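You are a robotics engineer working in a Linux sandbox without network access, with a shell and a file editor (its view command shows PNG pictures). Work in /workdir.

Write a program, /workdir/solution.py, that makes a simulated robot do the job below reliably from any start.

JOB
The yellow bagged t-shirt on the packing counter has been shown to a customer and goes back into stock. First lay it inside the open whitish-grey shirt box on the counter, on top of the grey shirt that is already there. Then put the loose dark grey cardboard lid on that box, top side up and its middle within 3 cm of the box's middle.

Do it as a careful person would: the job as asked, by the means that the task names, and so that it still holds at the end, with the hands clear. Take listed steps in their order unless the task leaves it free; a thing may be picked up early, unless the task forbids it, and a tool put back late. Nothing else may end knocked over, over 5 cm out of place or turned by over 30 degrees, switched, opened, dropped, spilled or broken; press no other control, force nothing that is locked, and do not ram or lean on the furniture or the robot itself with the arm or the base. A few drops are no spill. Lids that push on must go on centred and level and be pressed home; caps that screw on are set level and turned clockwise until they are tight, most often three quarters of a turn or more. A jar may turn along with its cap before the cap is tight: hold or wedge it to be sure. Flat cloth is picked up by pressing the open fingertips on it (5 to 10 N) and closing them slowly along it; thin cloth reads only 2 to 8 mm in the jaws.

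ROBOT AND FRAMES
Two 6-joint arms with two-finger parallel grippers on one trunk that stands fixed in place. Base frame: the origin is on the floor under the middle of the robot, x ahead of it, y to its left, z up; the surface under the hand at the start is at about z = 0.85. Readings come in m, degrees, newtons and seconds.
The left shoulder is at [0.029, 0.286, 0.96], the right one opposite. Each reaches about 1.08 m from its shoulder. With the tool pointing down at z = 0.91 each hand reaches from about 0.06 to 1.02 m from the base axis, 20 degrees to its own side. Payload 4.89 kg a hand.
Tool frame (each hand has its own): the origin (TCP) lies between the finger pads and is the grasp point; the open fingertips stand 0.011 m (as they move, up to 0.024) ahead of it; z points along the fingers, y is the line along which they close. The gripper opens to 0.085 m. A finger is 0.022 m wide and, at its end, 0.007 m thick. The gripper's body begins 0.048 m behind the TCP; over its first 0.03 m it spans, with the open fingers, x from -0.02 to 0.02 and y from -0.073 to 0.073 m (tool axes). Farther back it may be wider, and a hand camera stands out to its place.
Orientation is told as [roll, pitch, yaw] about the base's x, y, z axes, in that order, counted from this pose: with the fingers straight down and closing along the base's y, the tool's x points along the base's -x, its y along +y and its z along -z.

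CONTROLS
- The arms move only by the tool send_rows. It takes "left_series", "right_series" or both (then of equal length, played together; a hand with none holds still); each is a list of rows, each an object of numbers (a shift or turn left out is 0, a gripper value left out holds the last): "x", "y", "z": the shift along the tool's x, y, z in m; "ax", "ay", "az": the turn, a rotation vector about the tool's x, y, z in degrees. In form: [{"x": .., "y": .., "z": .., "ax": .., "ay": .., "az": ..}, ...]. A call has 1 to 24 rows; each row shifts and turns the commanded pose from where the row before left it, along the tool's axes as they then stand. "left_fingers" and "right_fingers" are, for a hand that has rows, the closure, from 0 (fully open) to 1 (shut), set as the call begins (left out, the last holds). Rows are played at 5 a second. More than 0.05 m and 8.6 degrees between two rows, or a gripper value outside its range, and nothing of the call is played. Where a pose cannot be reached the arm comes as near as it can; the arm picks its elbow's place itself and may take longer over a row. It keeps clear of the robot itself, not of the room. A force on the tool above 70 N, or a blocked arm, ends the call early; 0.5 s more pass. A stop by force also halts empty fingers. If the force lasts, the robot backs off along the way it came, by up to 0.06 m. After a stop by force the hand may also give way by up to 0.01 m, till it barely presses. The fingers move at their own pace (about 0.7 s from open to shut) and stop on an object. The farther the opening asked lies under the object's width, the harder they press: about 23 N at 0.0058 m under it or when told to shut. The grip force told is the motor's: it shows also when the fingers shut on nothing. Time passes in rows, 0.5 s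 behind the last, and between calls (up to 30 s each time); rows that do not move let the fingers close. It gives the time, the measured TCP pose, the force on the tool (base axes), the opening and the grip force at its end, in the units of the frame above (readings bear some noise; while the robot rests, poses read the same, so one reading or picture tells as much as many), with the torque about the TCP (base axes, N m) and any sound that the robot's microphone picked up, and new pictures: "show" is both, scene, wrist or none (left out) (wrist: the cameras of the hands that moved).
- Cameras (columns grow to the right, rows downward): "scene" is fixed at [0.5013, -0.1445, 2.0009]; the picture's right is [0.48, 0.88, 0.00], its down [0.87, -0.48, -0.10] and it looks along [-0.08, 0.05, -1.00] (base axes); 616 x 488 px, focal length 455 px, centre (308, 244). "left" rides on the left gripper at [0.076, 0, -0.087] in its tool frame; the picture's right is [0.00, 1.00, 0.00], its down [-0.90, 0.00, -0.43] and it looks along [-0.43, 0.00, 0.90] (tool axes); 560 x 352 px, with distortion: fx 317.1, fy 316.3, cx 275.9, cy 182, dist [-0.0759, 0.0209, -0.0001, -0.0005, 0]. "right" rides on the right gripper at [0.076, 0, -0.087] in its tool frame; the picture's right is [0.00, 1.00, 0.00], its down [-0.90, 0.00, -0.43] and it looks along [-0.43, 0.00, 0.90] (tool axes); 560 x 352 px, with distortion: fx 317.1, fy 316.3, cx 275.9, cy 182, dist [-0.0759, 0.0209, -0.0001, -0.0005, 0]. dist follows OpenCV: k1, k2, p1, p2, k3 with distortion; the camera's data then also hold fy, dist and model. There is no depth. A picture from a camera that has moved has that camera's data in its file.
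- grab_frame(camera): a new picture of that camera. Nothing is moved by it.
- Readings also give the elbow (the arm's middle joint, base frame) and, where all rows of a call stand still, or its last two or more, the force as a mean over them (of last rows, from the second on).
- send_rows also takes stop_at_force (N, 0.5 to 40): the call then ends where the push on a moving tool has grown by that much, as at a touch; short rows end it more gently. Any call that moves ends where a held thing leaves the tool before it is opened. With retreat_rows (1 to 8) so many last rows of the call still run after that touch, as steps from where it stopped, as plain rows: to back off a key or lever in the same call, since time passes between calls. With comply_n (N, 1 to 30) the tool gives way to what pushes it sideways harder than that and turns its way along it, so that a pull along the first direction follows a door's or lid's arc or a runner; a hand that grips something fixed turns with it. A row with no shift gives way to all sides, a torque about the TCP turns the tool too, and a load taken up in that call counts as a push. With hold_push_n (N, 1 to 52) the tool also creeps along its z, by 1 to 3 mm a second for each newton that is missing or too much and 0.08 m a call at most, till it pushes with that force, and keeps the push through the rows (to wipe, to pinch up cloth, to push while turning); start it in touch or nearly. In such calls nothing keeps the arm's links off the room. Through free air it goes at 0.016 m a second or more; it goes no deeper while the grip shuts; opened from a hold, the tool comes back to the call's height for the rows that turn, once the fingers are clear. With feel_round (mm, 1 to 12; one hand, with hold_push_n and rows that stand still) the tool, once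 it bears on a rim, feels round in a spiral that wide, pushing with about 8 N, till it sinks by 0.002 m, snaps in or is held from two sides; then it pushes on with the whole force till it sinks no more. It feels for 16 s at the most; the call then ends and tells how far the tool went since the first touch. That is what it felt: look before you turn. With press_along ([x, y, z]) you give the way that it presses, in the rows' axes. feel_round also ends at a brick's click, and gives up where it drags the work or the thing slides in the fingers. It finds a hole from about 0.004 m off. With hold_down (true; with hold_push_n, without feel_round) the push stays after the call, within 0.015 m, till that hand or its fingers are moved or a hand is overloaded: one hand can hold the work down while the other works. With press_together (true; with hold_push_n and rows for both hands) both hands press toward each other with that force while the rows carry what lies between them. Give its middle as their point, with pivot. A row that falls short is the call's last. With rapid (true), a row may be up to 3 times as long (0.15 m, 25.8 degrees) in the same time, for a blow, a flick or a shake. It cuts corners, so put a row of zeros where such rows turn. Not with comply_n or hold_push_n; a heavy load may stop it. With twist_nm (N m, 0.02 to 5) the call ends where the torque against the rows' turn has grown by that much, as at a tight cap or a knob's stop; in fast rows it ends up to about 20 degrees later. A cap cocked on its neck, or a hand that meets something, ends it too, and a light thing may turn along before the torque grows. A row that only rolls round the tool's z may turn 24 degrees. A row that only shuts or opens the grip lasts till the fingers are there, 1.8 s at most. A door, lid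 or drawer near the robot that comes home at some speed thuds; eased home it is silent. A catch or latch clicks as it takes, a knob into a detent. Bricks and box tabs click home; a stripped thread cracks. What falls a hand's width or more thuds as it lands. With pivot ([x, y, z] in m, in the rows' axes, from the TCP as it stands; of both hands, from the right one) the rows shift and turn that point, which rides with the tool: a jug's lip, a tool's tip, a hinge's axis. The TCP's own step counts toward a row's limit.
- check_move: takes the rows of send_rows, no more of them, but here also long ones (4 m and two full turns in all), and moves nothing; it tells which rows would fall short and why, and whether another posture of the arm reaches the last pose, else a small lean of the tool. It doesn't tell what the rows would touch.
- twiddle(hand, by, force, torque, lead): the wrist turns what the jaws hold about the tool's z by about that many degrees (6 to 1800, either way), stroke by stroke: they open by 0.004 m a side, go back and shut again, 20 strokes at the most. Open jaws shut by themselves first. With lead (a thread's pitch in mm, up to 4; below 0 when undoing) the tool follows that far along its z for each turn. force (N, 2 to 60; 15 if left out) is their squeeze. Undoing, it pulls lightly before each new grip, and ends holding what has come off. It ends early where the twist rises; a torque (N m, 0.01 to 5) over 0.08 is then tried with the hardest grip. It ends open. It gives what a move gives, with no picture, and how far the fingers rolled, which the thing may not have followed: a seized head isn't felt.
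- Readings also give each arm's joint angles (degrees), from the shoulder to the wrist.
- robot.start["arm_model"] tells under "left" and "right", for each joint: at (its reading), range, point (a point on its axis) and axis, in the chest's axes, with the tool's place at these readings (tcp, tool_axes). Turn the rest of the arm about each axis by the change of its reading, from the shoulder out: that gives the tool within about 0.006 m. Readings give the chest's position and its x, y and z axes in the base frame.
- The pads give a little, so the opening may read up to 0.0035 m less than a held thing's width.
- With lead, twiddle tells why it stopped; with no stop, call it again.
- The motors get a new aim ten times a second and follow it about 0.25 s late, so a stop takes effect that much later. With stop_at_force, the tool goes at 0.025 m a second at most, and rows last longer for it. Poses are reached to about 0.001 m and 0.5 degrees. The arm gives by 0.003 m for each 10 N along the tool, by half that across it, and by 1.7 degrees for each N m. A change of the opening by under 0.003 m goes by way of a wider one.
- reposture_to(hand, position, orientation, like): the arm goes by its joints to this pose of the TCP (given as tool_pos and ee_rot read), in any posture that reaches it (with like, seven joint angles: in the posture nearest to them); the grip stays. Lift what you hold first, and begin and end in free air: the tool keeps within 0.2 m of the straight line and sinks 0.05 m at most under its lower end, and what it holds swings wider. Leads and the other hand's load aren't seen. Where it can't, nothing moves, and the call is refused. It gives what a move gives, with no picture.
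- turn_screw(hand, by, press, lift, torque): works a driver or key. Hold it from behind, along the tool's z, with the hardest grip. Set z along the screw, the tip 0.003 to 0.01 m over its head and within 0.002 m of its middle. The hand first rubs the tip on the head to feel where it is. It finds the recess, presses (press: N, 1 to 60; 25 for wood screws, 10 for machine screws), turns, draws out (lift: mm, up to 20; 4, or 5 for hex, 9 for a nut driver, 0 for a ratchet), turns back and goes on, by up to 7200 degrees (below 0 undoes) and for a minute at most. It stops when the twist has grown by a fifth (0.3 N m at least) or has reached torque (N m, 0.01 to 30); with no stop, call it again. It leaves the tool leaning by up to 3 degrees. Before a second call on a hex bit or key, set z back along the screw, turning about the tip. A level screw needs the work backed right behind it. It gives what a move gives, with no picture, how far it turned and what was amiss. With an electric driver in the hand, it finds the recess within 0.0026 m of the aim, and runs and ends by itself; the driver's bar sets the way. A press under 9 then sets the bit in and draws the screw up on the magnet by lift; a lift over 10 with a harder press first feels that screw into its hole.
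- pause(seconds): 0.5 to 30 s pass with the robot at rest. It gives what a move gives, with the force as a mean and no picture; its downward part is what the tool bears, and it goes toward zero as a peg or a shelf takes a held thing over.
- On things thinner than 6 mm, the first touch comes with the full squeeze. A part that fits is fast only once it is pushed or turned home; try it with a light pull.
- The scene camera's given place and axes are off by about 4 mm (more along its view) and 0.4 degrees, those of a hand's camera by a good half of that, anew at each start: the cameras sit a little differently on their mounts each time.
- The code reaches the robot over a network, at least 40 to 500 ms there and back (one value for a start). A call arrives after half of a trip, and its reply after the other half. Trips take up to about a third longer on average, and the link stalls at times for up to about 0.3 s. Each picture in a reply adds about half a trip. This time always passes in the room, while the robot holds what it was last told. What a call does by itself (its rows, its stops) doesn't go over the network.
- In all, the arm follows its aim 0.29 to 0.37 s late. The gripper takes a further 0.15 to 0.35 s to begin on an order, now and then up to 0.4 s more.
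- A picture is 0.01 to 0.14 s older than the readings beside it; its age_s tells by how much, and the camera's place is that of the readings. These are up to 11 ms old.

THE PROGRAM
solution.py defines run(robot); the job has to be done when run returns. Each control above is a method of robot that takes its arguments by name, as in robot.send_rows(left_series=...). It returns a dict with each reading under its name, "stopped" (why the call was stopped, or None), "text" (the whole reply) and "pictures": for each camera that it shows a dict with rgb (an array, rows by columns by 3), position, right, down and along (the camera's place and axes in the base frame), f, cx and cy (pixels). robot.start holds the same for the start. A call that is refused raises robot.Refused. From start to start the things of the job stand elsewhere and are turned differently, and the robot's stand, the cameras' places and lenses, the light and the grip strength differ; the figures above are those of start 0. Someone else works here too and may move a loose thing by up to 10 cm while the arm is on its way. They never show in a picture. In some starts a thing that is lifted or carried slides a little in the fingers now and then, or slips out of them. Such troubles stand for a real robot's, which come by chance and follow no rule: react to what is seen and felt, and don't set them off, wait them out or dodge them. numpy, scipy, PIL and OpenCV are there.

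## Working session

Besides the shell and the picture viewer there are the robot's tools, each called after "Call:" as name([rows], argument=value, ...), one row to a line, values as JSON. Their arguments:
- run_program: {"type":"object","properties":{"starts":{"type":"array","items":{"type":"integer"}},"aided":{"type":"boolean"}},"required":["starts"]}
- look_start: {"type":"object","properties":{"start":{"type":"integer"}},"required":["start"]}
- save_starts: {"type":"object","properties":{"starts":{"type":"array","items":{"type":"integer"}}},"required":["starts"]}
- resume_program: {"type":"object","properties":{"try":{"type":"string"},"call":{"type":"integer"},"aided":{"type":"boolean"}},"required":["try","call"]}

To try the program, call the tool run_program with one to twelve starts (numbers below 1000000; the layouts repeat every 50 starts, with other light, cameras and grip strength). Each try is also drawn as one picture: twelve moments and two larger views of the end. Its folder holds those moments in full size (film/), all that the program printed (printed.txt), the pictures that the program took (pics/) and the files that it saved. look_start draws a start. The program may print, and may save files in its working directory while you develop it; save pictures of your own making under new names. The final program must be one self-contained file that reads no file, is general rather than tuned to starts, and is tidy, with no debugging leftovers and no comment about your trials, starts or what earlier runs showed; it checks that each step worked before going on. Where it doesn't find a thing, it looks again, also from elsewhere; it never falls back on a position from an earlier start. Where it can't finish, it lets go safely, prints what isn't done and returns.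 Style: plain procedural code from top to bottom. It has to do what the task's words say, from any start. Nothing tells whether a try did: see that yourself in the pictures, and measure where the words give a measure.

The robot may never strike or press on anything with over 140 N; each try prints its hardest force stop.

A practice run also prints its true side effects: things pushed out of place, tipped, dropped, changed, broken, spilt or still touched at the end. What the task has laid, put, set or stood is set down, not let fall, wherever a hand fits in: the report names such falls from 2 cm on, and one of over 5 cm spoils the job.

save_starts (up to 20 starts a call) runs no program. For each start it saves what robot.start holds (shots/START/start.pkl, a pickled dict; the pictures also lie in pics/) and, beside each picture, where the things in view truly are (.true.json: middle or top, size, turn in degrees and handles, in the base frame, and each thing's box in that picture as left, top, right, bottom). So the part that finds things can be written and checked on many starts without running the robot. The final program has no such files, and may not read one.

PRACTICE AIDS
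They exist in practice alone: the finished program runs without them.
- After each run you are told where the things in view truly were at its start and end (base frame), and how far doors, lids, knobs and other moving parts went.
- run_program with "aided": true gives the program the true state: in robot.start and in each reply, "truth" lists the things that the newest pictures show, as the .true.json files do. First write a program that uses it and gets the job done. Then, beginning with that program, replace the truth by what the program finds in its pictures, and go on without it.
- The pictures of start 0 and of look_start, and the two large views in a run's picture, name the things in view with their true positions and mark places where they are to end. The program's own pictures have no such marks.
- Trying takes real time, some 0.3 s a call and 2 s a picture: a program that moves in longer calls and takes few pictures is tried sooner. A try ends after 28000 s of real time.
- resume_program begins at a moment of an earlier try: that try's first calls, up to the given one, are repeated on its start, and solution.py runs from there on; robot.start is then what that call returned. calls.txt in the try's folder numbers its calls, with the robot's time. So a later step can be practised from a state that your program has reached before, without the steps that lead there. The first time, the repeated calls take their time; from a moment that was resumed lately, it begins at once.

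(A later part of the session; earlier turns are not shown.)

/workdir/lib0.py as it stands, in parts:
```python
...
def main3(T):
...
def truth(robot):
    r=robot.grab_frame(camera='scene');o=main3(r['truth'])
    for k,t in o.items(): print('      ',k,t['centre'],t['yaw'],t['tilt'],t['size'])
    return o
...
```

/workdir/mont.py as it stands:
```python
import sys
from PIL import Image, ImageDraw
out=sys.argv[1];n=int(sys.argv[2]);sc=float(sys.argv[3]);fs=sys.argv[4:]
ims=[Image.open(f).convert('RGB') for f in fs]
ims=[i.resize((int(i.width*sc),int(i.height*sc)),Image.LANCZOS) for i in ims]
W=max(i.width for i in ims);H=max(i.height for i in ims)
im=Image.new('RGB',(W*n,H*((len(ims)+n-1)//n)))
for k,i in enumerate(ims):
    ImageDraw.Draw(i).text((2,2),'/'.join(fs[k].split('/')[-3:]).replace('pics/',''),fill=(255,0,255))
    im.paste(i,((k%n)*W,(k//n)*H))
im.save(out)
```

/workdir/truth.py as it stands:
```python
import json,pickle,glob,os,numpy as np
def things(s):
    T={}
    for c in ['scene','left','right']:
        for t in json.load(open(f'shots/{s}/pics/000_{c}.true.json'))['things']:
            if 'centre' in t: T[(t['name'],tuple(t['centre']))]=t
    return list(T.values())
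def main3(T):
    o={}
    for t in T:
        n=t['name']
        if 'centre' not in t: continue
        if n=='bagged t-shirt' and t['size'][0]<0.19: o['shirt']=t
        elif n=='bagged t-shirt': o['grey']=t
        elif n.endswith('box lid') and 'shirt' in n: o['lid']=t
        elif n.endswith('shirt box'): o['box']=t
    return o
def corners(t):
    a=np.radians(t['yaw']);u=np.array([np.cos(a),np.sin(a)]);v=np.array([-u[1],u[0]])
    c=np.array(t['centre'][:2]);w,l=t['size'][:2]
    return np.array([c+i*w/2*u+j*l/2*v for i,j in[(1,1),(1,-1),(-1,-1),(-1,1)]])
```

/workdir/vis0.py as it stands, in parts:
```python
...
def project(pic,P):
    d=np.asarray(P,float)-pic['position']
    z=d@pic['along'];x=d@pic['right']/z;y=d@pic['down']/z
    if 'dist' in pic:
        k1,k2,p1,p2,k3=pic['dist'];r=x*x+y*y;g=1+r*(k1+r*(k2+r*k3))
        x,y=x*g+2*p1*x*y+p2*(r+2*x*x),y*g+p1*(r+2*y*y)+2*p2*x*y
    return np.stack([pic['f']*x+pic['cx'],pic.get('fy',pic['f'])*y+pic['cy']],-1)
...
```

```bash
cd /workdir
cat > p1_vision.py <<'E'
"""Lay the yellow bagged t-shirt in the shirt box, then put the lid on the box.

Shirt and lid are both wider than the jaws, so the two hands clamp them between
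them: each hand leans outward and presses one pad on a long side, while its other
finger hovers over the top.  One leaning finger fits between shirt and box wall.

A pose is [x, y, z, roll, pitch, yaw] in m and degrees.  A thing's pose is that of
the middle of its top, with its x along its length and its y across it.
"""
import cv2
import numpy as np
from scipy.ndimage import gaussian_filter1d
from scipy.optimize import least_squares
from scipy.spatial.transform import Rotation

COUNTER = 0.85
HALF = {'shirt': (0.144, 0.088), 'box': (0.1695, 0.1125), 'lid': (0.175, 0.118)}
THICK = {'shirt': 0.026, 'box': 0.085, 'lid': 0.034}
# The outline that a camera sees: half length, half width, height over the top.
OUTLINE = {'shirt': (0.142, 0.086, -0.008), 'box': (0.1675, 0.1105, 0.0), 'lid': (0.171, 0.114, 0.0)}

mounts = {}     # per camera: shift (m) and turn (rad) against its given place


# ---------------------------------------------------------------- geometry

def axes(pose):
    return Rotation.from_euler('xyz', pose[3:], degrees=True).as_matrix()


def to_world(pose, points):
    return np.asarray(points) @ axes(pose).T + pose[:3]


def to_local(pose, points):
    return (np.asarray(points) - pose[:3]) @ axes(pose)


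def wrap(angle, period=180.0):
    return (angle + period / 2) % period - period / 2


def apart(a, b):
    """How far the ends of a thing are shifted between two poses, seen from above."""
    return np.hypot(*(a[:2] - b[:2])) + 0.15 * abs(np.radians(wrap(a[5] - b[5])))


# ---------------------------------------------------------------- pictures

def camera(pic, mount=None):
    mount = mounts[pic['name']] if mount is None else mount
    frame = np.column_stack([pic['right'], pic['down'], pic['along']])
    return pic['position'] + frame @ mount[:3], frame @ Rotation.from_rotvec(mount[3:]).as_matrix()


def sample(pic, points):
    """Colours of a 2-d array of points in the room, and which of them are in view."""
    place, frame = camera(pic)
    ray = (points - place) @ frame
    depth = np.maximum(ray[..., 2], 1e-3)
    x, y = ray[..., 0] / depth, ray[..., 1] / depth
    r2 = x * x + y * y
    k1, k2, p1, p2, k3 = pic.get('dist', np.zeros(5))
    gain = 1 + r2 * (k1 + r2 * (k2 + r2 * k3))
    col = pic['cx'] + pic['f'] * (x * gain + 2 * p1 * x * y + p2 * (r2 + 2 * x * x))
    row = pic['cy'] + pic.get('fy', pic['f']) * (y * gain + 2 * p2 * x * y + p1 * (r2 + 2 * y * y))
    rows, cols = pic['rgb'].shape[:2]
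    seen = (r2 < 2) & (col > 1) & (col < cols - 2) & (row > 1) & (row < rows - 2)
    if pic['name'] != 'scene':
        # The hand's own fingers fill the lower part of the picture, outside their opening.
        seen &= (y < 0.13) | (np.abs(x) < (pic['opening'] / 2 - 0.002) / 0.12)
    col, row = np.where(seen, col, 0), np.where(seen, row, 0)
    rgb = cv2.remap(pic['rgb'].astype(np.float32), col.astype(np.float32), row.astype(np.float32),
                    cv2.INTER_LINEAR)
    return rgb, seen


def yellowness(rgb):
    return (np.minimum(rgb[..., 0], rgb[..., 1]) - rgb[..., 2]) / (rgb.max(-1) + 10)


def whiteness(pic, rgb):
    """Each colour channel as a share of that of the bare counter, the brightest wide surface."""
    pixels = pic['rgb'][::4, ::4].reshape(-1, 3).astype(np.float32)
    level = pixels.min(1)
    low, high = np.percentile(level, [80, 96])
    return rgb / np.maximum(np.median(pixels[(level >= low) & (level <= high)], axis=0), 1)


def edge_channels(kind, rgb):
    """What changes across the outline of this kind of thing."""
    if kind == 'shirt':
        return yellowness(rgb)[..., None]
    return np.sqrt(rgb / 255) * 1.2


def grid(centre, span, cell, z):
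    steps = np.arange(-round(span / cell), round(span / cell) + 1) * cell
    x, y = np.meshgrid(centre[0] + steps, centre[1] + steps, indexing='ij')
    return np.stack([x, y, np.full_like(x, z)], -1)


def evidence(kind, pic, points):
    """Maps over the points: edge steps along x and y, and the colour of the thing's face."""
    rgb, seen = sample(pic, points)
    seen = cv2.erode(seen.astype(np.uint8), np.ones((5, 5), np.uint8)).astype(np.float32)
    channels = cv2.GaussianBlur(edge_channels(kind, rgb), (0, 0), 0.7).reshape(*seen.shape, -1)
    gx, gy = np.gradient(channels, axis=(0, 1))
    share = whiteness(pic, rgb)
    if kind == 'shirt':
        face = yellowness(rgb) > 0.35
    elif kind == 'lid':
        face = (share.max(-1) < 0.52) & (np.ptp(share, axis=-1) < 0.16)
    else:
        face = ((share.max(-1) < 0.85) & (share.max(-1) > 0.42)) | (yellowness(rgb) > 0.35)
    return [m * seen for m in ((gx * gx).sum(-1), (gy * gy).sum(-1), (gx * gy).sum(-1), face)]


def search(kind, pics, centre, span, z, yaws, cell=0.003):
    """The level pose near centre whose outline and face match best, and its score (0 to 1)."""
    length, width, lift = OUTLINE[kind]
    points = grid(centre, span + 0.23, cell, z + lift)
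    maps = [evidence(kind, pic, points) for pic in pics]
    size = len(points)
    mid = size // 2
    a, b = round(length / cell), round(width / cell)
    rim = round(0.02 / cell)
    near = np.hypot(*(np.indices((size, size)) - mid)) * cell <= span
    face = np.max([m[3] for m in maps], axis=0).astype(np.float32)
    best = (-1.0, None)
    for yaw in yaws:
        c, s = np.cos(np.radians(yaw)), np.sin(np.radians(yaw))
        ends = sides = 0
        for xx, yy, xy, _ in maps:
            along = np.sqrt(np.maximum(c * c * xx + s * s * yy + 2 * c * s * xy, 0))
            across = np.sqrt(np.maximum(s * s * xx + c * c * yy - 2 * c * s * xy, 0))
            ends, sides = np.maximum(ends, along - 2 * across), np.maximum(sides, across - 2 * along)
        layers = np.dstack([ends / (ends + 0.04), sides / (sides + 0.04), face]).astype(np.float32)
        layers = cv2.warpAffine(layers, cv2.getRotationMatrix2D((mid, mid), -yaw, 1), (size, size))
        ends = cv2.dilate(cv2.blur(layers[..., 0], (2 * b + 1, 1)), np.ones((2, 1), np.uint8))
        sides = cv2.dilate(cv2.blur(layers[..., 1], (1, 2 * a + 1)), np.ones((1, 2), np.uint8))
        lines = (np.roll(ends, a, 0), np.roll(ends, 1 - a, 0), np.roll(sides, b, 1), np.roll(sides, 1 - b, 1))
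        inside = cv2.blur(layers[..., 2], (2 * b + 1, 2 * a + 1))
        if kind == 'shirt':
            wider = cv2.blur(layers[..., 2], (2 * (b + rim) + 1, 2 * (a + rim) + 1))
            ratio = (a + rim) * (b + rim) / (a * b)
            inside = inside - 2 * np.maximum(wider * ratio - inside, 0)
        score = near * (0.6 * np.mean(np.sqrt(np.maximum(lines, 0)), axis=0) + 0.4 * inside)
        i, j = np.unravel_index(score.argmax(), score.shape)
        if score[i, j] > best[0]:
            u, v = (i - mid) * cell, (j - mid) * cell
            best = (float(score[i, j]), np.array([centre[0] + c * u - s * v, centre[1] + s * u + c * v, z, 0, 0, yaw]))
    return best[1], best[0]


def edge_points(kind, pose, pic, reach, cover=None):
    """The edges within reach of the expected outline, as rays from the camera.

    cover = (kind, pose) names a thing that may hide a part of the outline.
    """
    *half, lift = OUTLINE[kind]
    place, frame = camera(pic)
    pixel = max(np.linalg.norm(pose[:3] - place) / pic['f'], 0.0005)
    steps = np.arange(-round(reach / pixel * 2) - 5, round(reach / pixel * 2) + 6) * pixel / 2
    side = np.repeat(np.arange(4), 30)
    axis, sign = side // 2, 1 - 2 * (side % 2)
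    normal, tangent = np.eye(3)[axis] * sign[:, None], np.eye(3)[1 - axis]
    run = np.tile(np.linspace(-0.92, 0.92, 30), 4) * np.take(half, 1 - axis)
    base = normal * np.take(half, axis)[:, None] + tangent * run[:, None] + [0, 0, lift]
    lines = base[:, None] + normal[:, None] * steps[:, None]
    looks = [sample(pic, to_world(pose, lines + tangent[:, None] * shift)) for shift in np.linspace(-0.003, 0.003, 5)]
    seen = np.all([ok.all(1) for _, ok in looks], axis=0)
    if cover:
        eye, target = to_local(cover[1], place), to_local(cover[1], to_world(pose, base))
        for level in (0, -THICK[cover[0]]):
            hit = eye + (target - eye) * ((level - eye[2]) / (target[:, 2:] - eye[2]))
            seen &= np.any(np.abs(hit[:, :2]) > np.add(HALF[cover[0]], 0.002), axis=1)
    slope = gaussian_filter1d(edge_channels(kind, np.mean([rgb for rgb, _ in looks], axis=0)), 1.4, axis=1, order=1)
    strength = 2 * (-slope[..., 0] if kind == 'shirt' else np.linalg.norm(slope, axis=-1))
    peak = (strength > np.roll(strength, 1, 1)) & (strength >= np.roll(strength, -1, 1)) & (np.abs(steps) <= reach)
    rank = peak * strength * np.exp(-0.5 * (steps / reach) ** 2)
    n, k = np.arange(len(side)), np.clip(rank.argmax(1), 1, len(steps) - 2)
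    before, top, after = strength[n, k - 1], strength[n, k], strength[n, k + 1]
    offset = steps[k] + pixel / 4 * (before - after) / np.minimum(before - 2 * top + after, -1e-9)
    good = seen & (rank[n, k] > 0.015)
    rays = (to_world(pose, base + normal * offset[:, None]) - place) @ frame
    return {'kind': kind, 'pic': pic, 'rays': rays[good], 'side': side[good], 'pixel': pixel,
            'in_view': np.bincount(side[seen], minlength=4)}


def misfit(edges, pose, mount=None):
    """How far each edge point lies outside the outline of a thing at this pose (m)."""
    *half, lift = OUTLINE[edges['kind']]
    place, frame = camera(edges['pic'], mount)
    eye, rays = to_local(pose, place), edges['rays'] @ frame.T @ axes(pose)
    hits = eye + rays * ((lift - eye[2]) / rays[:, 2:])
    axis, sign = edges['side'] // 2, 1 - 2 * (edges['side'] % 2)
    return sign * hits[np.arange(len(hits)), axis] - np.take(half, axis)


def weighed(edges, pose, mount, reach):
    """Misfits in units of their spread, with those of stray edges flattened."""
    spread = np.hypot(0.6 * edges['pixel'], 0.0012 if edges['kind'] == 'shirt' else 0.0004)
    scale = max(spread, reach / 4)
    r = misfit(edges, pose, mount) / scale
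    return r / np.sqrt(1 + r * r / 2) * scale / spread


def calibrate(things, pics):
    """Fit the things' poses and the cameras' mounts together to all the pictures."""
    kinds, names = list(things), list(mounts)
    spread = np.concatenate([[0.05, 0.05, 0.001, 0.05, 0.05, 5.0]] * len(kinds) + [
        [0.004, 0.004, 0.008, 0.007, 0.007, 0.007] if name == 'scene' else [0.0025] * 3 + [0.004] * 3 for name in names])
    prior = np.concatenate([things[kind] for kind in kinds] + [np.zeros(6)] * len(names))
    x = (np.concatenate([things[kind] for kind in kinds] + [mounts[name] for name in names]) - prior) / spread

    def unpack(x):
        return dict(zip(kinds + names, (prior + x * spread).reshape(-1, 6)))

    def residuals(x):
        v = unpack(x)
        return np.concatenate([x] + [weighed(e, v[e['kind']], v[e['pic']['name']], reach) for e in found])

    for reach in (0.012, 0.007, 0.004, 0.003):
        found = [edge_points(kind, things[kind], pic, reach) for kind in kinds for pic in pics]
        found = [e for e in found if len(e['side']) > 15]
        x = least_squares(residuals, x, max_nfev=12).x
        for key, value in unpack(x).items():
            (things if key in things else mounts)[key] = value


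def refine(kind, pose, pics, spread, reaches=(0.01, 0.005, 0.003), cover=None):
    """Fit a pose to the pictures.  Also gives, for each side, the count of edge points that agree."""
    prior, x = pose, np.zeros(6)
    for reach in reaches:
        found = [edge_points(kind, pose, pic, reach, cover) for pic in pics]
        x = least_squares(lambda x: np.concatenate(
            [x] + [weighed(e, prior + x * spread, None, reach) for e in found]), x, max_nfev=15).x
        pose = prior + x * spread
    agree = [np.bincount(e['side'][np.abs(misfit(e, pose)) < 0.001 + 0.4 * e['pixel']], minlength=4) for e in found]
    return pose, np.max(agree, axis=0)
E
cat > tv.py <<'E'
from p1_vision import *
import truth,pickle,time,sys
for n in('scene','left','right'): mounts[n]=np.zeros(6)
TOP={'shirt':0.876,'box':0.935,'lid':0.925}
def tp(t): return np.array([*t['centre'][:2],t['foot_top_z'][1],0,0,wrap(t['yaw']-90)])
if __name__=='__main__':
  for s in range(40):
    st=pickle.load(open(f'shots/{s}/start.pkl','rb'));o=truth.main3(truth.things(s))
    pic=dict(st['pictures']['scene'],name='scene');t=time.time();out=[]
    for k in TOP:
        p,sc=search(k,[pic],(0.6,0),0.55,TOP[k],np.arange(-90,90,2.),cell=0.004)
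        out.append(f"{k} {sc:.2f} d{apart(p,tp(o[k]))*1000:4.0f}")
    print(s,*out,f'{time.time()-t:.1f}s')
E
python3 tv.py
```

```text
0 shirt 0.66 d   9 box 0.79 d  29 lid 0.72 d   6 6.2s
1 shirt 0.83 d  10 box 0.78 d  17 lid 0.75 d  10 5.0s
2 shirt 0.80 d  25 box 0.76 d  12 lid 0.69 d  20 5.6s
3 shirt 0.82 d  13 box 0.76 d  23 lid 0.83 d   4 5.3s
4 shirt 0.63 d  17 box 0.79 d   2 lid 0.72 d  20 5.2s
5 shirt 0.84 d  16 box 0.81 d  17 lid 0.78 d  13 5.5s
6 shirt 0.74 d   4 box 0.79 d   4 lid 0.73 d   9 5.8s
7 shirt 0.76 d  14 box 0.70 d  43 lid 0.68 d 267 5.7s
8 shirt 0.79 d  11 box 0.78 d   4 lid 0.87 d  10 5.6s
9 shirt 0.80 d  10 box 0.76 d   9 lid 0.87 d   4 5.2s
10 shirt 0.79 d  12 box 0.71 d   4 lid 0.81 d   4 5.3s
11 shirt 0.76 d  12 box 0.79 d 719 lid 0.82 d   6 5.3s
12 shirt 0.78 d  15 box 0.78 d   4 lid 0.70 d   4 4.7s
13 shirt 0.69 d   6 box 0.79 d   4 lid 0.83 d   4 4.9s
14 shirt 0.70 d   7 box 0.78 d  35 lid 0.69 d 514 5.0s
15 shirt 0.79 d   9 box 0.77 d  10 lid 0.81 d  12 4.9s
16 shirt 0.83 d  14 box 0.70 d 553 lid 0.81 d  12 4.8s
17 shirt 0.74 d  15 box 0.75 d   6 lid 0.80 d   8 5.4s
18 shirt 0.67 d   5 box 0.74 d   6 lid 0.69 d 538 6.0s
19 shirt 0.55 d   9 box 0.79 d  16 lid 0.69 d   9 5.7s
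20 shirt 0.81 d  17 box 0.80 d  20 lid 0.69 d   2 6.5s
21 shirt 0.81 d   4 box 0.75 d  51 lid 0.86 d   2 6.3s
22 shirt 0.69 d  25 box 0.77 d  10 lid 0.83 d  15 6.3s
23 shirt 0.82 d  13 box 0.76 d  15 lid 0.83 d  10 5.4s
24 shirt 0.76 d   5 box 0.78 d  35 lid 0.74 d   6 5.0s
25 shirt 0.80 d  18 box 0.73 d  12 lid 0.81 d  10 4.8s
26 shirt 0.73 d  11 box 0.79 d   9 lid 0.74 d   4 4.5s
27 shirt 0.72 d   5 box 0.71 d  51 lid 0.85 d   6 4.5s
28 shirt 0.82 d  23 box 0.79 d  52 lid 0.84 d  18 4.8s
29 shirt 0.82 d   6 box 0.75 d   6 lid 0.77 d  12 4.8s
30 shirt 0.79 d  13 box 0.78 d 673 lid 0.82 d   6 4.6s
31 shirt 0.77 d   6 box 0.79 d 703 lid 0.83 d   8 4.6s
32 shirt 0.83 d   9 box 0.77 d   5 lid 0.83 d   6 4.5s
33 shirt 0.80 d  11 box 0.77 d  12 lid 0.84 d  13 4.4s
34 shirt 0.78 d   7 box 0.70 d  50 lid 0.87 d   6 4.3s
35 shirt 0.80 d  13 box 0.78 d   6 lid 0.86 d   2 4.4s
36 shirt 0.83 d  13 box 0.81 d   6 lid 0.79 d   2 4.3s
37 shirt 0.70 d  13 box 0.79 d  50 lid 0.84 d   3 4.8s
38 shirt 0.77 d   7 box 0.77 d  47 lid 0.73 d   2 4.9s
39 shirt 0.82 d   8 box 0.75 d  43 lid 0.85 d   0 4.6s
```

```bash
cd /workdir; python3 - <<'E'
s=open('p1_vision.py').read()
a=s.index('def evidence');b=s.index('def edge_points')
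s=s[:a]+'''def evidence(kind, pic, points):
    """Maps over the points: edge steps along x and y, the colour of the thing's face, red print."""
    rgb, seen = sample(pic, points)
    seen = cv2.erode(seen.astype(np.uint8), np.ones((5, 5), np.uint8)).astype(np.float32)
    channels = cv2.GaussianBlur(edge_channels(kind, rgb), (0, 0), 0.7).reshape(*seen.shape, -1)
    gx, gy = np.gradient(channels, axis=(0, 1))
    share = whiteness(pic, rgb)
    if kind == 'shirt':
        face = yellowness(rgb) > 0.35
    elif kind == 'lid':
        face = (share.max(-1) < 0.52) & (np.ptp(share, axis=-1) < 0.16)
    else:
        face = share.min(-1) < 0.8
    red = share[..., 0] > 1.35 * share[..., 1:].max(-1) + 0.05
    return [m * seen for m in ((gx * gx).sum(-1), (gy * gy).sum(-1), (gx * gy).sum(-1), face, red)]


def search(kind, pics, centre, span, z, yaws, cell=0.003):
    """The level pose near centre whose outline and face match best, and its score (0 to 1)."""
    length, width, lift = OUTLINE[kind]
    points = grid(centre, span + 0.23, cell, z + lift)
    maps = [evidence(kind, pic, points) for pic in pics]
    face, red = (np.max([m[i] for m in maps], axis=0) for i in (3, 4))
    size = len(points)
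    mid = size // 2
    a, b, rim = round(length / cell), round(width / cell), round(0.02 / cell)
    near = np.hypot(*(np.indices((size, size)) - mid)) * cell <= span

    def mean(layer, half_rows, half_cols):
        return np.maximum(cv2.blur(layer, (2 * half_cols + 1, 2 * half_rows + 1)), 0)

    best = (None, -1.0)
    for yaw in yaws:
        c, s = float(np.cos(np.radians(yaw))), float(np.sin(np.radians(yaw)))
        ends = sides = 0
        for xx, yy, xy, *_ in maps:
            along = np.sqrt(np.maximum(c * c * xx + s * s * yy + 2 * c * s * xy, 0))
            across = np.sqrt(np.maximum(s * s * xx + c * c * yy - 2 * c * s * xy, 0))
            ends, sides = np.maximum(ends, along - 2 * across), np.maximum(sides, across - 2 * along)
        turn = cv2.getRotationMatrix2D((mid, mid), -yaw, 1)
        ends, sides, colour, stripe = (cv2.warpAffine(layer.astype(np.float32), turn, (size, size))
                                       for layer in (ends / (ends + 0.04), sides / (sides + 0.04), face, red))
        busy = mean(ends + sides, a // 2, b // 2)
        ends = np.sqrt(cv2.dilate(mean(ends, 0, b), np.ones((2, 1), np.uint8)))
        sides = np.sqrt(cv2.dilate(mean(sides, a, 0), np.ones((1, 2), np.uint8)))
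        outline = (np.roll(ends, a, 0) + np.roll(ends, 1 - a, 0) + np.roll(sides, b, 1) + np.roll(sides, 1 - b, 1)) / 4
        inside = mean(colour, a, b)
        spilt = mean(colour, a + rim, b + rim) * (a + rim) * (b + rim) / (a * b) - inside
        # Both bagged shirts bear a red stripe, which tells the box from the lid.
        printed = np.minimum(mean(stripe, a, b) / 0.003, 1)
        match = {'shirt': inside - 2 * spilt, 'box': 0.6 * inside - spilt + 0.4 * printed,
                 'lid': inside - 0.5 * spilt - 0.4 * printed}[kind]
        score = near * (0.6 * outline + 0.4 * match - 0.3 * busy)
        i, j = np.unravel_index(score.argmax(), score.shape)
        if score[i, j] > best[1]:
            u, v = (i - mid) * cell, (j - mid) * cell
            best = (np.array([centre[0] + c * u - s * v, centre[1] + s * u + c * v, z, 0, 0, yaw]), float(score[i, j]))
    return best


'''+s[b:]
open('p1_vision.py','w').write(s)
E
sed -i 's/2.),cell=0.004/3.),cell=0.004/' tv.py; python3 tv.py | paste - - | column -t
```

```text
bash: column: command not found
```

```bash
cd /workdir && ls && cat p1_vision.py
```

```text
lib0.py
mont.py
p1_vision.py
pics
runs
shots
solution.py
start0
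tab.py
truth.py
tv.py
vis0.py
"""Lay the yellow bagged t-shirt in the shirt box, then put the lid on the box.

Shirt and lid are both wider than the jaws, so the two hands clamp them between
them: each hand leans outward and presses one pad on a long side, while its other
finger hovers over the top.  One leaning finger fits between shirt and box wall.

A pose is [x, y, z, roll, pitch, yaw] in m and degrees.  A thing's pose is that of
the middle of its top, with its x along its length and its y across it.
"""
import cv2
import numpy as np
from scipy.ndimage import gaussian_filter1d
from scipy.optimize import least_squares
from scipy.spatial.transform import Rotation

COUNTER = 0.85
HALF = {'shirt': (0.144, 0.088), 'box': (0.1695, 0.1125), 'lid': (0.175, 0.118)}
THICK = {'shirt': 0.026, 'box': 0.085, 'lid': 0.034}
# The outline that a camera sees: half length, half width, height over the top.
OUTLINE = {'shirt': (0.142, 0.086, -0.008), 'box': (0.1675, 0.1105, 0.0), 'lid': (0.171, 0.114, 0.0)}

mounts = {}     # per camera: shift (m) and turn (rad) against its given place


# ---------------------------------------------------------------- geometry

def axes(pose):
    return Rotation.from_euler('xyz', pose[3:], degrees=True).as_matrix()


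def to_world(pose, points):
    return np.asarray(points) @ axes(pose).T + pose[:3]


def to_local(pose, points):
    return (np.asarray(points) - pose[:3]) @ axes(pose)


def wrap(angle, period=180.0):
    return (angle + period / 2) % period - period / 2


def apart(a, b):
    """How far the ends of a thing are shifted between two poses, seen from above."""
    return np.hypot(*(a[:2] - b[:2])) + 0.15 * abs(np.radians(wrap(a[5] - b[5])))


# ---------------------------------------------------------------- pictures

def camera(pic, mount=None):
    mount = mounts[pic['name']] if mount is None else mount
    frame = np.column_stack([pic['right'], pic['down'], pic['along']])
    return pic['position'] + frame @ mount[:3], frame @ Rotation.from_rotvec(mount[3:]).as_matrix()


def sample(pic, points):
    """Colours of a 2-d array of points in the room, and which of them are in view."""
    place, frame = camera(pic)
    ray = (points - place) @ frame
    depth = np.maximum(ray[..., 2], 1e-3)
    x, y = ray[..., 0] / depth, ray[..., 1] / depth
    r2 = x * x + y * y
    k1, k2, p1, p2, k3 = pic.get('dist', np.zeros(5))
    gain = 1 + r2 * (k1 + r2 * (k2 + r2 * k3))
    col = pic['cx'] + pic['f'] * (x * gain + 2 * p1 * x * y + p2 * (r2 + 2 * x * x))
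    row = pic['cy'] + pic.get('fy', pic['f']) * (y * gain + 2 * p2 * x * y + p1 * (r2 + 2 * y * y))
    rows, cols = pic['rgb'].shape[:2]
    seen = (r2 < 2) & (col > 1) & (col < cols - 2) & (row > 1) & (row < rows - 2)
    if pic['name'] != 'scene':
        # The hand's own fingers fill the lower part of the picture, outside their opening.
        seen &= (y < 0.13) | (np.abs(x) < (pic['opening'] / 2 - 0.002) / 0.12)
    col, row = np.where(seen, col, 0), np.where(seen, row, 0)
    rgb = cv2.remap(pic['rgb'].astype(np.float32), col.astype(np.float32), row.astype(np.float32),
                    cv2.INTER_LINEAR)
    return rgb, seen


def yellowness(rgb):
    return (np.minimum(rgb[..., 0], rgb[..., 1]) - rgb[..., 2]) / (rgb.max(-1) + 10)


def whiteness(pic, rgb):
    """Each colour channel as a share of that of the bare counter, the brightest wide surface."""
    pixels = pic['rgb'][::4, ::4].reshape(-1, 3).astype(np.float32)
    level = pixels.min(1)
    low, high = np.percentile(level, [80, 96])
    return rgb / np.maximum(np.median(pixels[(level >= low) & (level <= high)], axis=0), 1)


def edge_channels(kind, rgb):
    """What changes across the outline of this kind of thing."""
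    if kind == 'shirt':
        return yellowness(rgb)[..., None]
    return np.sqrt(rgb / 255) * 1.2


def grid(centre, span, cell, z):
    steps = np.arange(-round(span / cell), round(span / cell) + 1) * cell
    x, y = np.meshgrid(centre[0] + steps, centre[1] + steps, indexing='ij')
    return np.stack([x, y, np.full_like(x, z)], -1)


def evidence(kind, pic, points):
    """Maps over the points: edge steps along x and y, the colour of the thing's face, red print."""
    rgb, seen = sample(pic, points)
    seen = cv2.erode(seen.astype(np.uint8), np.ones((5, 5), np.uint8)).astype(np.float32)
    channels = cv2.GaussianBlur(edge_channels(kind, rgb), (0, 0), 0.7).reshape(*seen.shape, -1)
    gx, gy = np.gradient(channels, axis=(0, 1))
    share = whiteness(pic, rgb)
    if kind == 'shirt':
        face = yellowness(rgb) > 0.35
    elif kind == 'lid':
        face = (share.max(-1) < 0.52) & (np.ptp(share, axis=-1) < 0.16)
    else:
        face = share.min(-1) < 0.8
    red = share[..., 0] > 1.35 * share[..., 1:].max(-1) + 0.05
    return [m * seen for m in ((gx * gx).sum(-1), (gy * gy).sum(-1), (gx * gy).sum(-1), face, red)]


def search(kind, pics, centre, span, z, yaws, cell=0.003):
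    """The level pose near centre whose outline and face match best, and its score (0 to 1)."""
    length, width, lift = OUTLINE[kind]
    points = grid(centre, span + 0.23, cell, z + lift)
    maps = [evidence(kind, pic, points) for pic in pics]
    face, red = (np.max([m[i] for m in maps], axis=0) for i in (3, 4))
    size = len(points)
    mid = size // 2
    a, b, rim = round(length / cell), round(width / cell), round(0.02 / cell)
    near = np.hypot(*(np.indices((size, size)) - mid)) * cell <= span

    def mean(layer, half_rows, half_cols):
        return np.maximum(cv2.blur(layer, (2 * half_cols + 1, 2 * half_rows + 1)), 0)

    best = (None, -1.0)
    for yaw in yaws:
        c, s = float(np.cos(np.radians(yaw))), float(np.sin(np.radians(yaw)))
        ends = sides = 0
        for xx, yy, xy, *_ in maps:
            along = np.sqrt(np.maximum(c * c * xx + s * s * yy + 2 * c * s * xy, 0))
            across = np.sqrt(np.maximum(s * s * xx + c * c * yy - 2 * c * s * xy, 0))
            ends, sides = np.maximum(ends, along - 2 * across), np.maximum(sides, across - 2 * along)
        turn = cv2.getRotationMatrix2D((mid, mid), -yaw, 1)
        ends, sides, colour, stripe = (cv2.warpAffine(layer.astype(np.float32), turn, (size, size))
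                                       for layer in (ends / (ends + 0.04), sides / (sides + 0.04), face, red))
        busy = mean(ends + sides, a // 2, b // 2)
        ends = np.sqrt(cv2.dilate(mean(ends, 0, b), np.ones((2, 1), np.uint8)))
        sides = np.sqrt(cv2.dilate(mean(sides, a, 0), np.ones((1, 2), np.uint8)))
        outline = (np.roll(ends, a, 0) + np.roll(ends, 1 - a, 0) + np.roll(sides, b, 1) + np.roll(sides, 1 - b, 1)) / 4
        inside = mean(colour, a, b)
        spilt = mean(colour, a + rim, b + rim) * (a + rim) * (b + rim) / (a * b) - inside
        # Both bagged shirts bear a red stripe, which tells the box from the lid.
        printed = np.minimum(mean(stripe, a, b) / 0.003, 1)
        match = {'shirt': inside - 2 * spilt, 'box': 0.6 * inside - spilt + 0.4 * printed,
                 'lid': inside - 0.5 * spilt - 0.4 * printed}[kind]
        score = near * (0.6 * outline + 0.4 * match - 0.3 * busy)
        i, j = np.unravel_index(score.argmax(), score.shape)
        if score[i, j] > best[1]:
            u, v = (i - mid) * cell, (j - mid) * cell
            best = (np.array([centre[0] + c * u - s * v, centre[1] + s * u + c * v, z, 0, 0, yaw]), float(score[i, j]))
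    return best


def edge_points(kind, pose, pic, reach, cover=None):
    """The edges within reach of the expected outline, as rays from the camera.

    cover = (kind, pose) names a thing that may hide a part of the outline.
    """
    *half, lift = OUTLINE[kind]
    place, frame = camera(pic)
    pixel = max(np.linalg.norm(pose[:3] - place) / pic['f'], 0.0005)
    steps = np.arange(-round(reach / pixel * 2) - 5, round(reach / pixel * 2) + 6) * pixel / 2
    side = np.repeat(np.arange(4), 30)
    axis, sign = side // 2, 1 - 2 * (side % 2)
    normal, tangent = np.eye(3)[axis] * sign[:, None], np.eye(3)[1 - axis]
    run = np.tile(np.linspace(-0.92, 0.92, 30), 4) * np.take(half, 1 - axis)
    base = normal * np.take(half, axis)[:, None] + tangent * run[:, None] + [0, 0, lift]
    lines = base[:, None] + normal[:, None] * steps[:, None]
    looks = [sample(pic, to_world(pose, lines + tangent[:, None] * shift)) for shift in np.linspace(-0.003, 0.003, 5)]
    seen = np.all([ok.all(1) for _, ok in looks], axis=0)
    if cover:
        eye, target = to_local(cover[1], place), to_local(cover[1], to_world(pose, base))
        for level in (0, -THICK[cover[0]]):
            hit = eye + (target - eye) * ((level - eye[2]) / (target[:, 2:] - eye[2]))
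            seen &= np.any(np.abs(hit[:, :2]) > np.add(HALF[cover[0]], 0.002), axis=1)
    slope = gaussian_filter1d(edge_channels(kind, np.mean([rgb for rgb, _ in looks], axis=0)), 1.4, axis=1, order=1)
    strength = 2 * (-slope[..., 0] if kind == 'shirt' else np.linalg.norm(slope, axis=-1))
    peak = (strength > np.roll(strength, 1, 1)) & (strength >= np.roll(strength, -1, 1)) & (np.abs(steps) <= reach)
    rank = peak * strength * np.exp(-0.5 * (steps / reach) ** 2)
    n, k = np.arange(len(side)), np.clip(rank.argmax(1), 1, len(steps) - 2)
    before, top, after = strength[n, k - 1], strength[n, k], strength[n, k + 1]
    offset = steps[k] + pixel / 4 * (before - after) / np.minimum(before - 2 * top + after, -1e-9)
    good = seen & (rank[n, k] > 0.015)
    rays = (to_world(pose, base + normal * offset[:, None]) - place) @ frame
    return {'kind': kind, 'pic': pic, 'rays': rays[good], 'side': side[good], 'pixel': pixel,
            'in_view': np.bincount(side[seen], minlength=4)}


def misfit(edges, pose, mount=None):
    """How far each edge point lies outside the outline of a thing at this pose (m)."""
    *half, lift = OUTLINE[edges['kind']]
    place, frame = camera(edges['pic'], mount)
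    eye, rays = to_local(pose, place), edges['rays'] @ frame.T @ axes(pose)
    hits = eye + rays * ((lift - eye[2]) / rays[:, 2:])
    axis, sign = edges['side'] // 2, 1 - 2 * (edges['side'] % 2)
    return sign * hits[np.arange(len(hits)), axis] - np.take(half, axis)


def weighed(edges, pose, mount, reach):
    """Misfits in units of their spread, with those of stray edges flattened."""
    spread = np.hypot(0.6 * edges['pixel'], 0.0012 if edges['kind'] == 'shirt' else 0.0004)
    scale = max(spread, reach / 4)
    r = misfit(edges, pose, mount) / scale
    return r / np.sqrt(1 + r * r / 2) * scale / spread


def calibrate(things, pics):
    """Fit the things' poses and the cameras' mounts together to all the pictures."""
    kinds, names = list(things), list(mounts)
    spread = np.concatenate([[0.05, 0.05, 0.001, 0.05, 0.05, 5.0]] * len(kinds) + [
        [0.004, 0.004, 0.008, 0.007, 0.007, 0.007] if name == 'scene' else [0.0025] * 3 + [0.004] * 3 for name in names])
    prior = np.concatenate([things[kind] for kind in kinds] + [np.zeros(6)] * len(names))
    x = (np.concatenate([things[kind] for kind in kinds] + [mounts[name] for name in names]) - prior) / spread

    def unpack(x):
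        return dict(zip(kinds + names, (prior + x * spread).reshape(-1, 6)))

    def residuals(x):
        v = unpack(x)
        return np.concatenate([x] + [weighed(e, v[e['kind']], v[e['pic']['name']], reach) for e in found])

    for reach in (0.012, 0.007, 0.004, 0.003):
        found = [edge_points(kind, things[kind], pic, reach) for kind in kinds for pic in pics]
        found = [e for e in found if len(e['side']) > 15]
        x = least_squares(residuals, x, max_nfev=12).x
        for key, value in unpack(x).items():
            (things if key in things else mounts)[key] = value


def refine(kind, pose, pics, spread, reaches=(0.01, 0.005, 0.003), cover=None):
    """Fit a pose to the pictures.  Also gives, for each side, the count of edge points that agree."""
    prior, x = pose, np.zeros(6)
    for reach in reaches:
        found = [edge_points(kind, pose, pic, reach, cover) for pic in pics]
        x = least_squares(lambda x: np.concatenate(
            [x] + [weighed(e, prior + x * spread, None, reach) for e in found]), x, max_nfev=15).x
        pose = prior + x * spread
    agree = [np.bincount(e['side'][np.abs(misfit(e, pose)) < 0.001 + 0.4 * e['pixel']], minlength=4) for e in found]
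    return pose, np.max(agree, axis=0)
```

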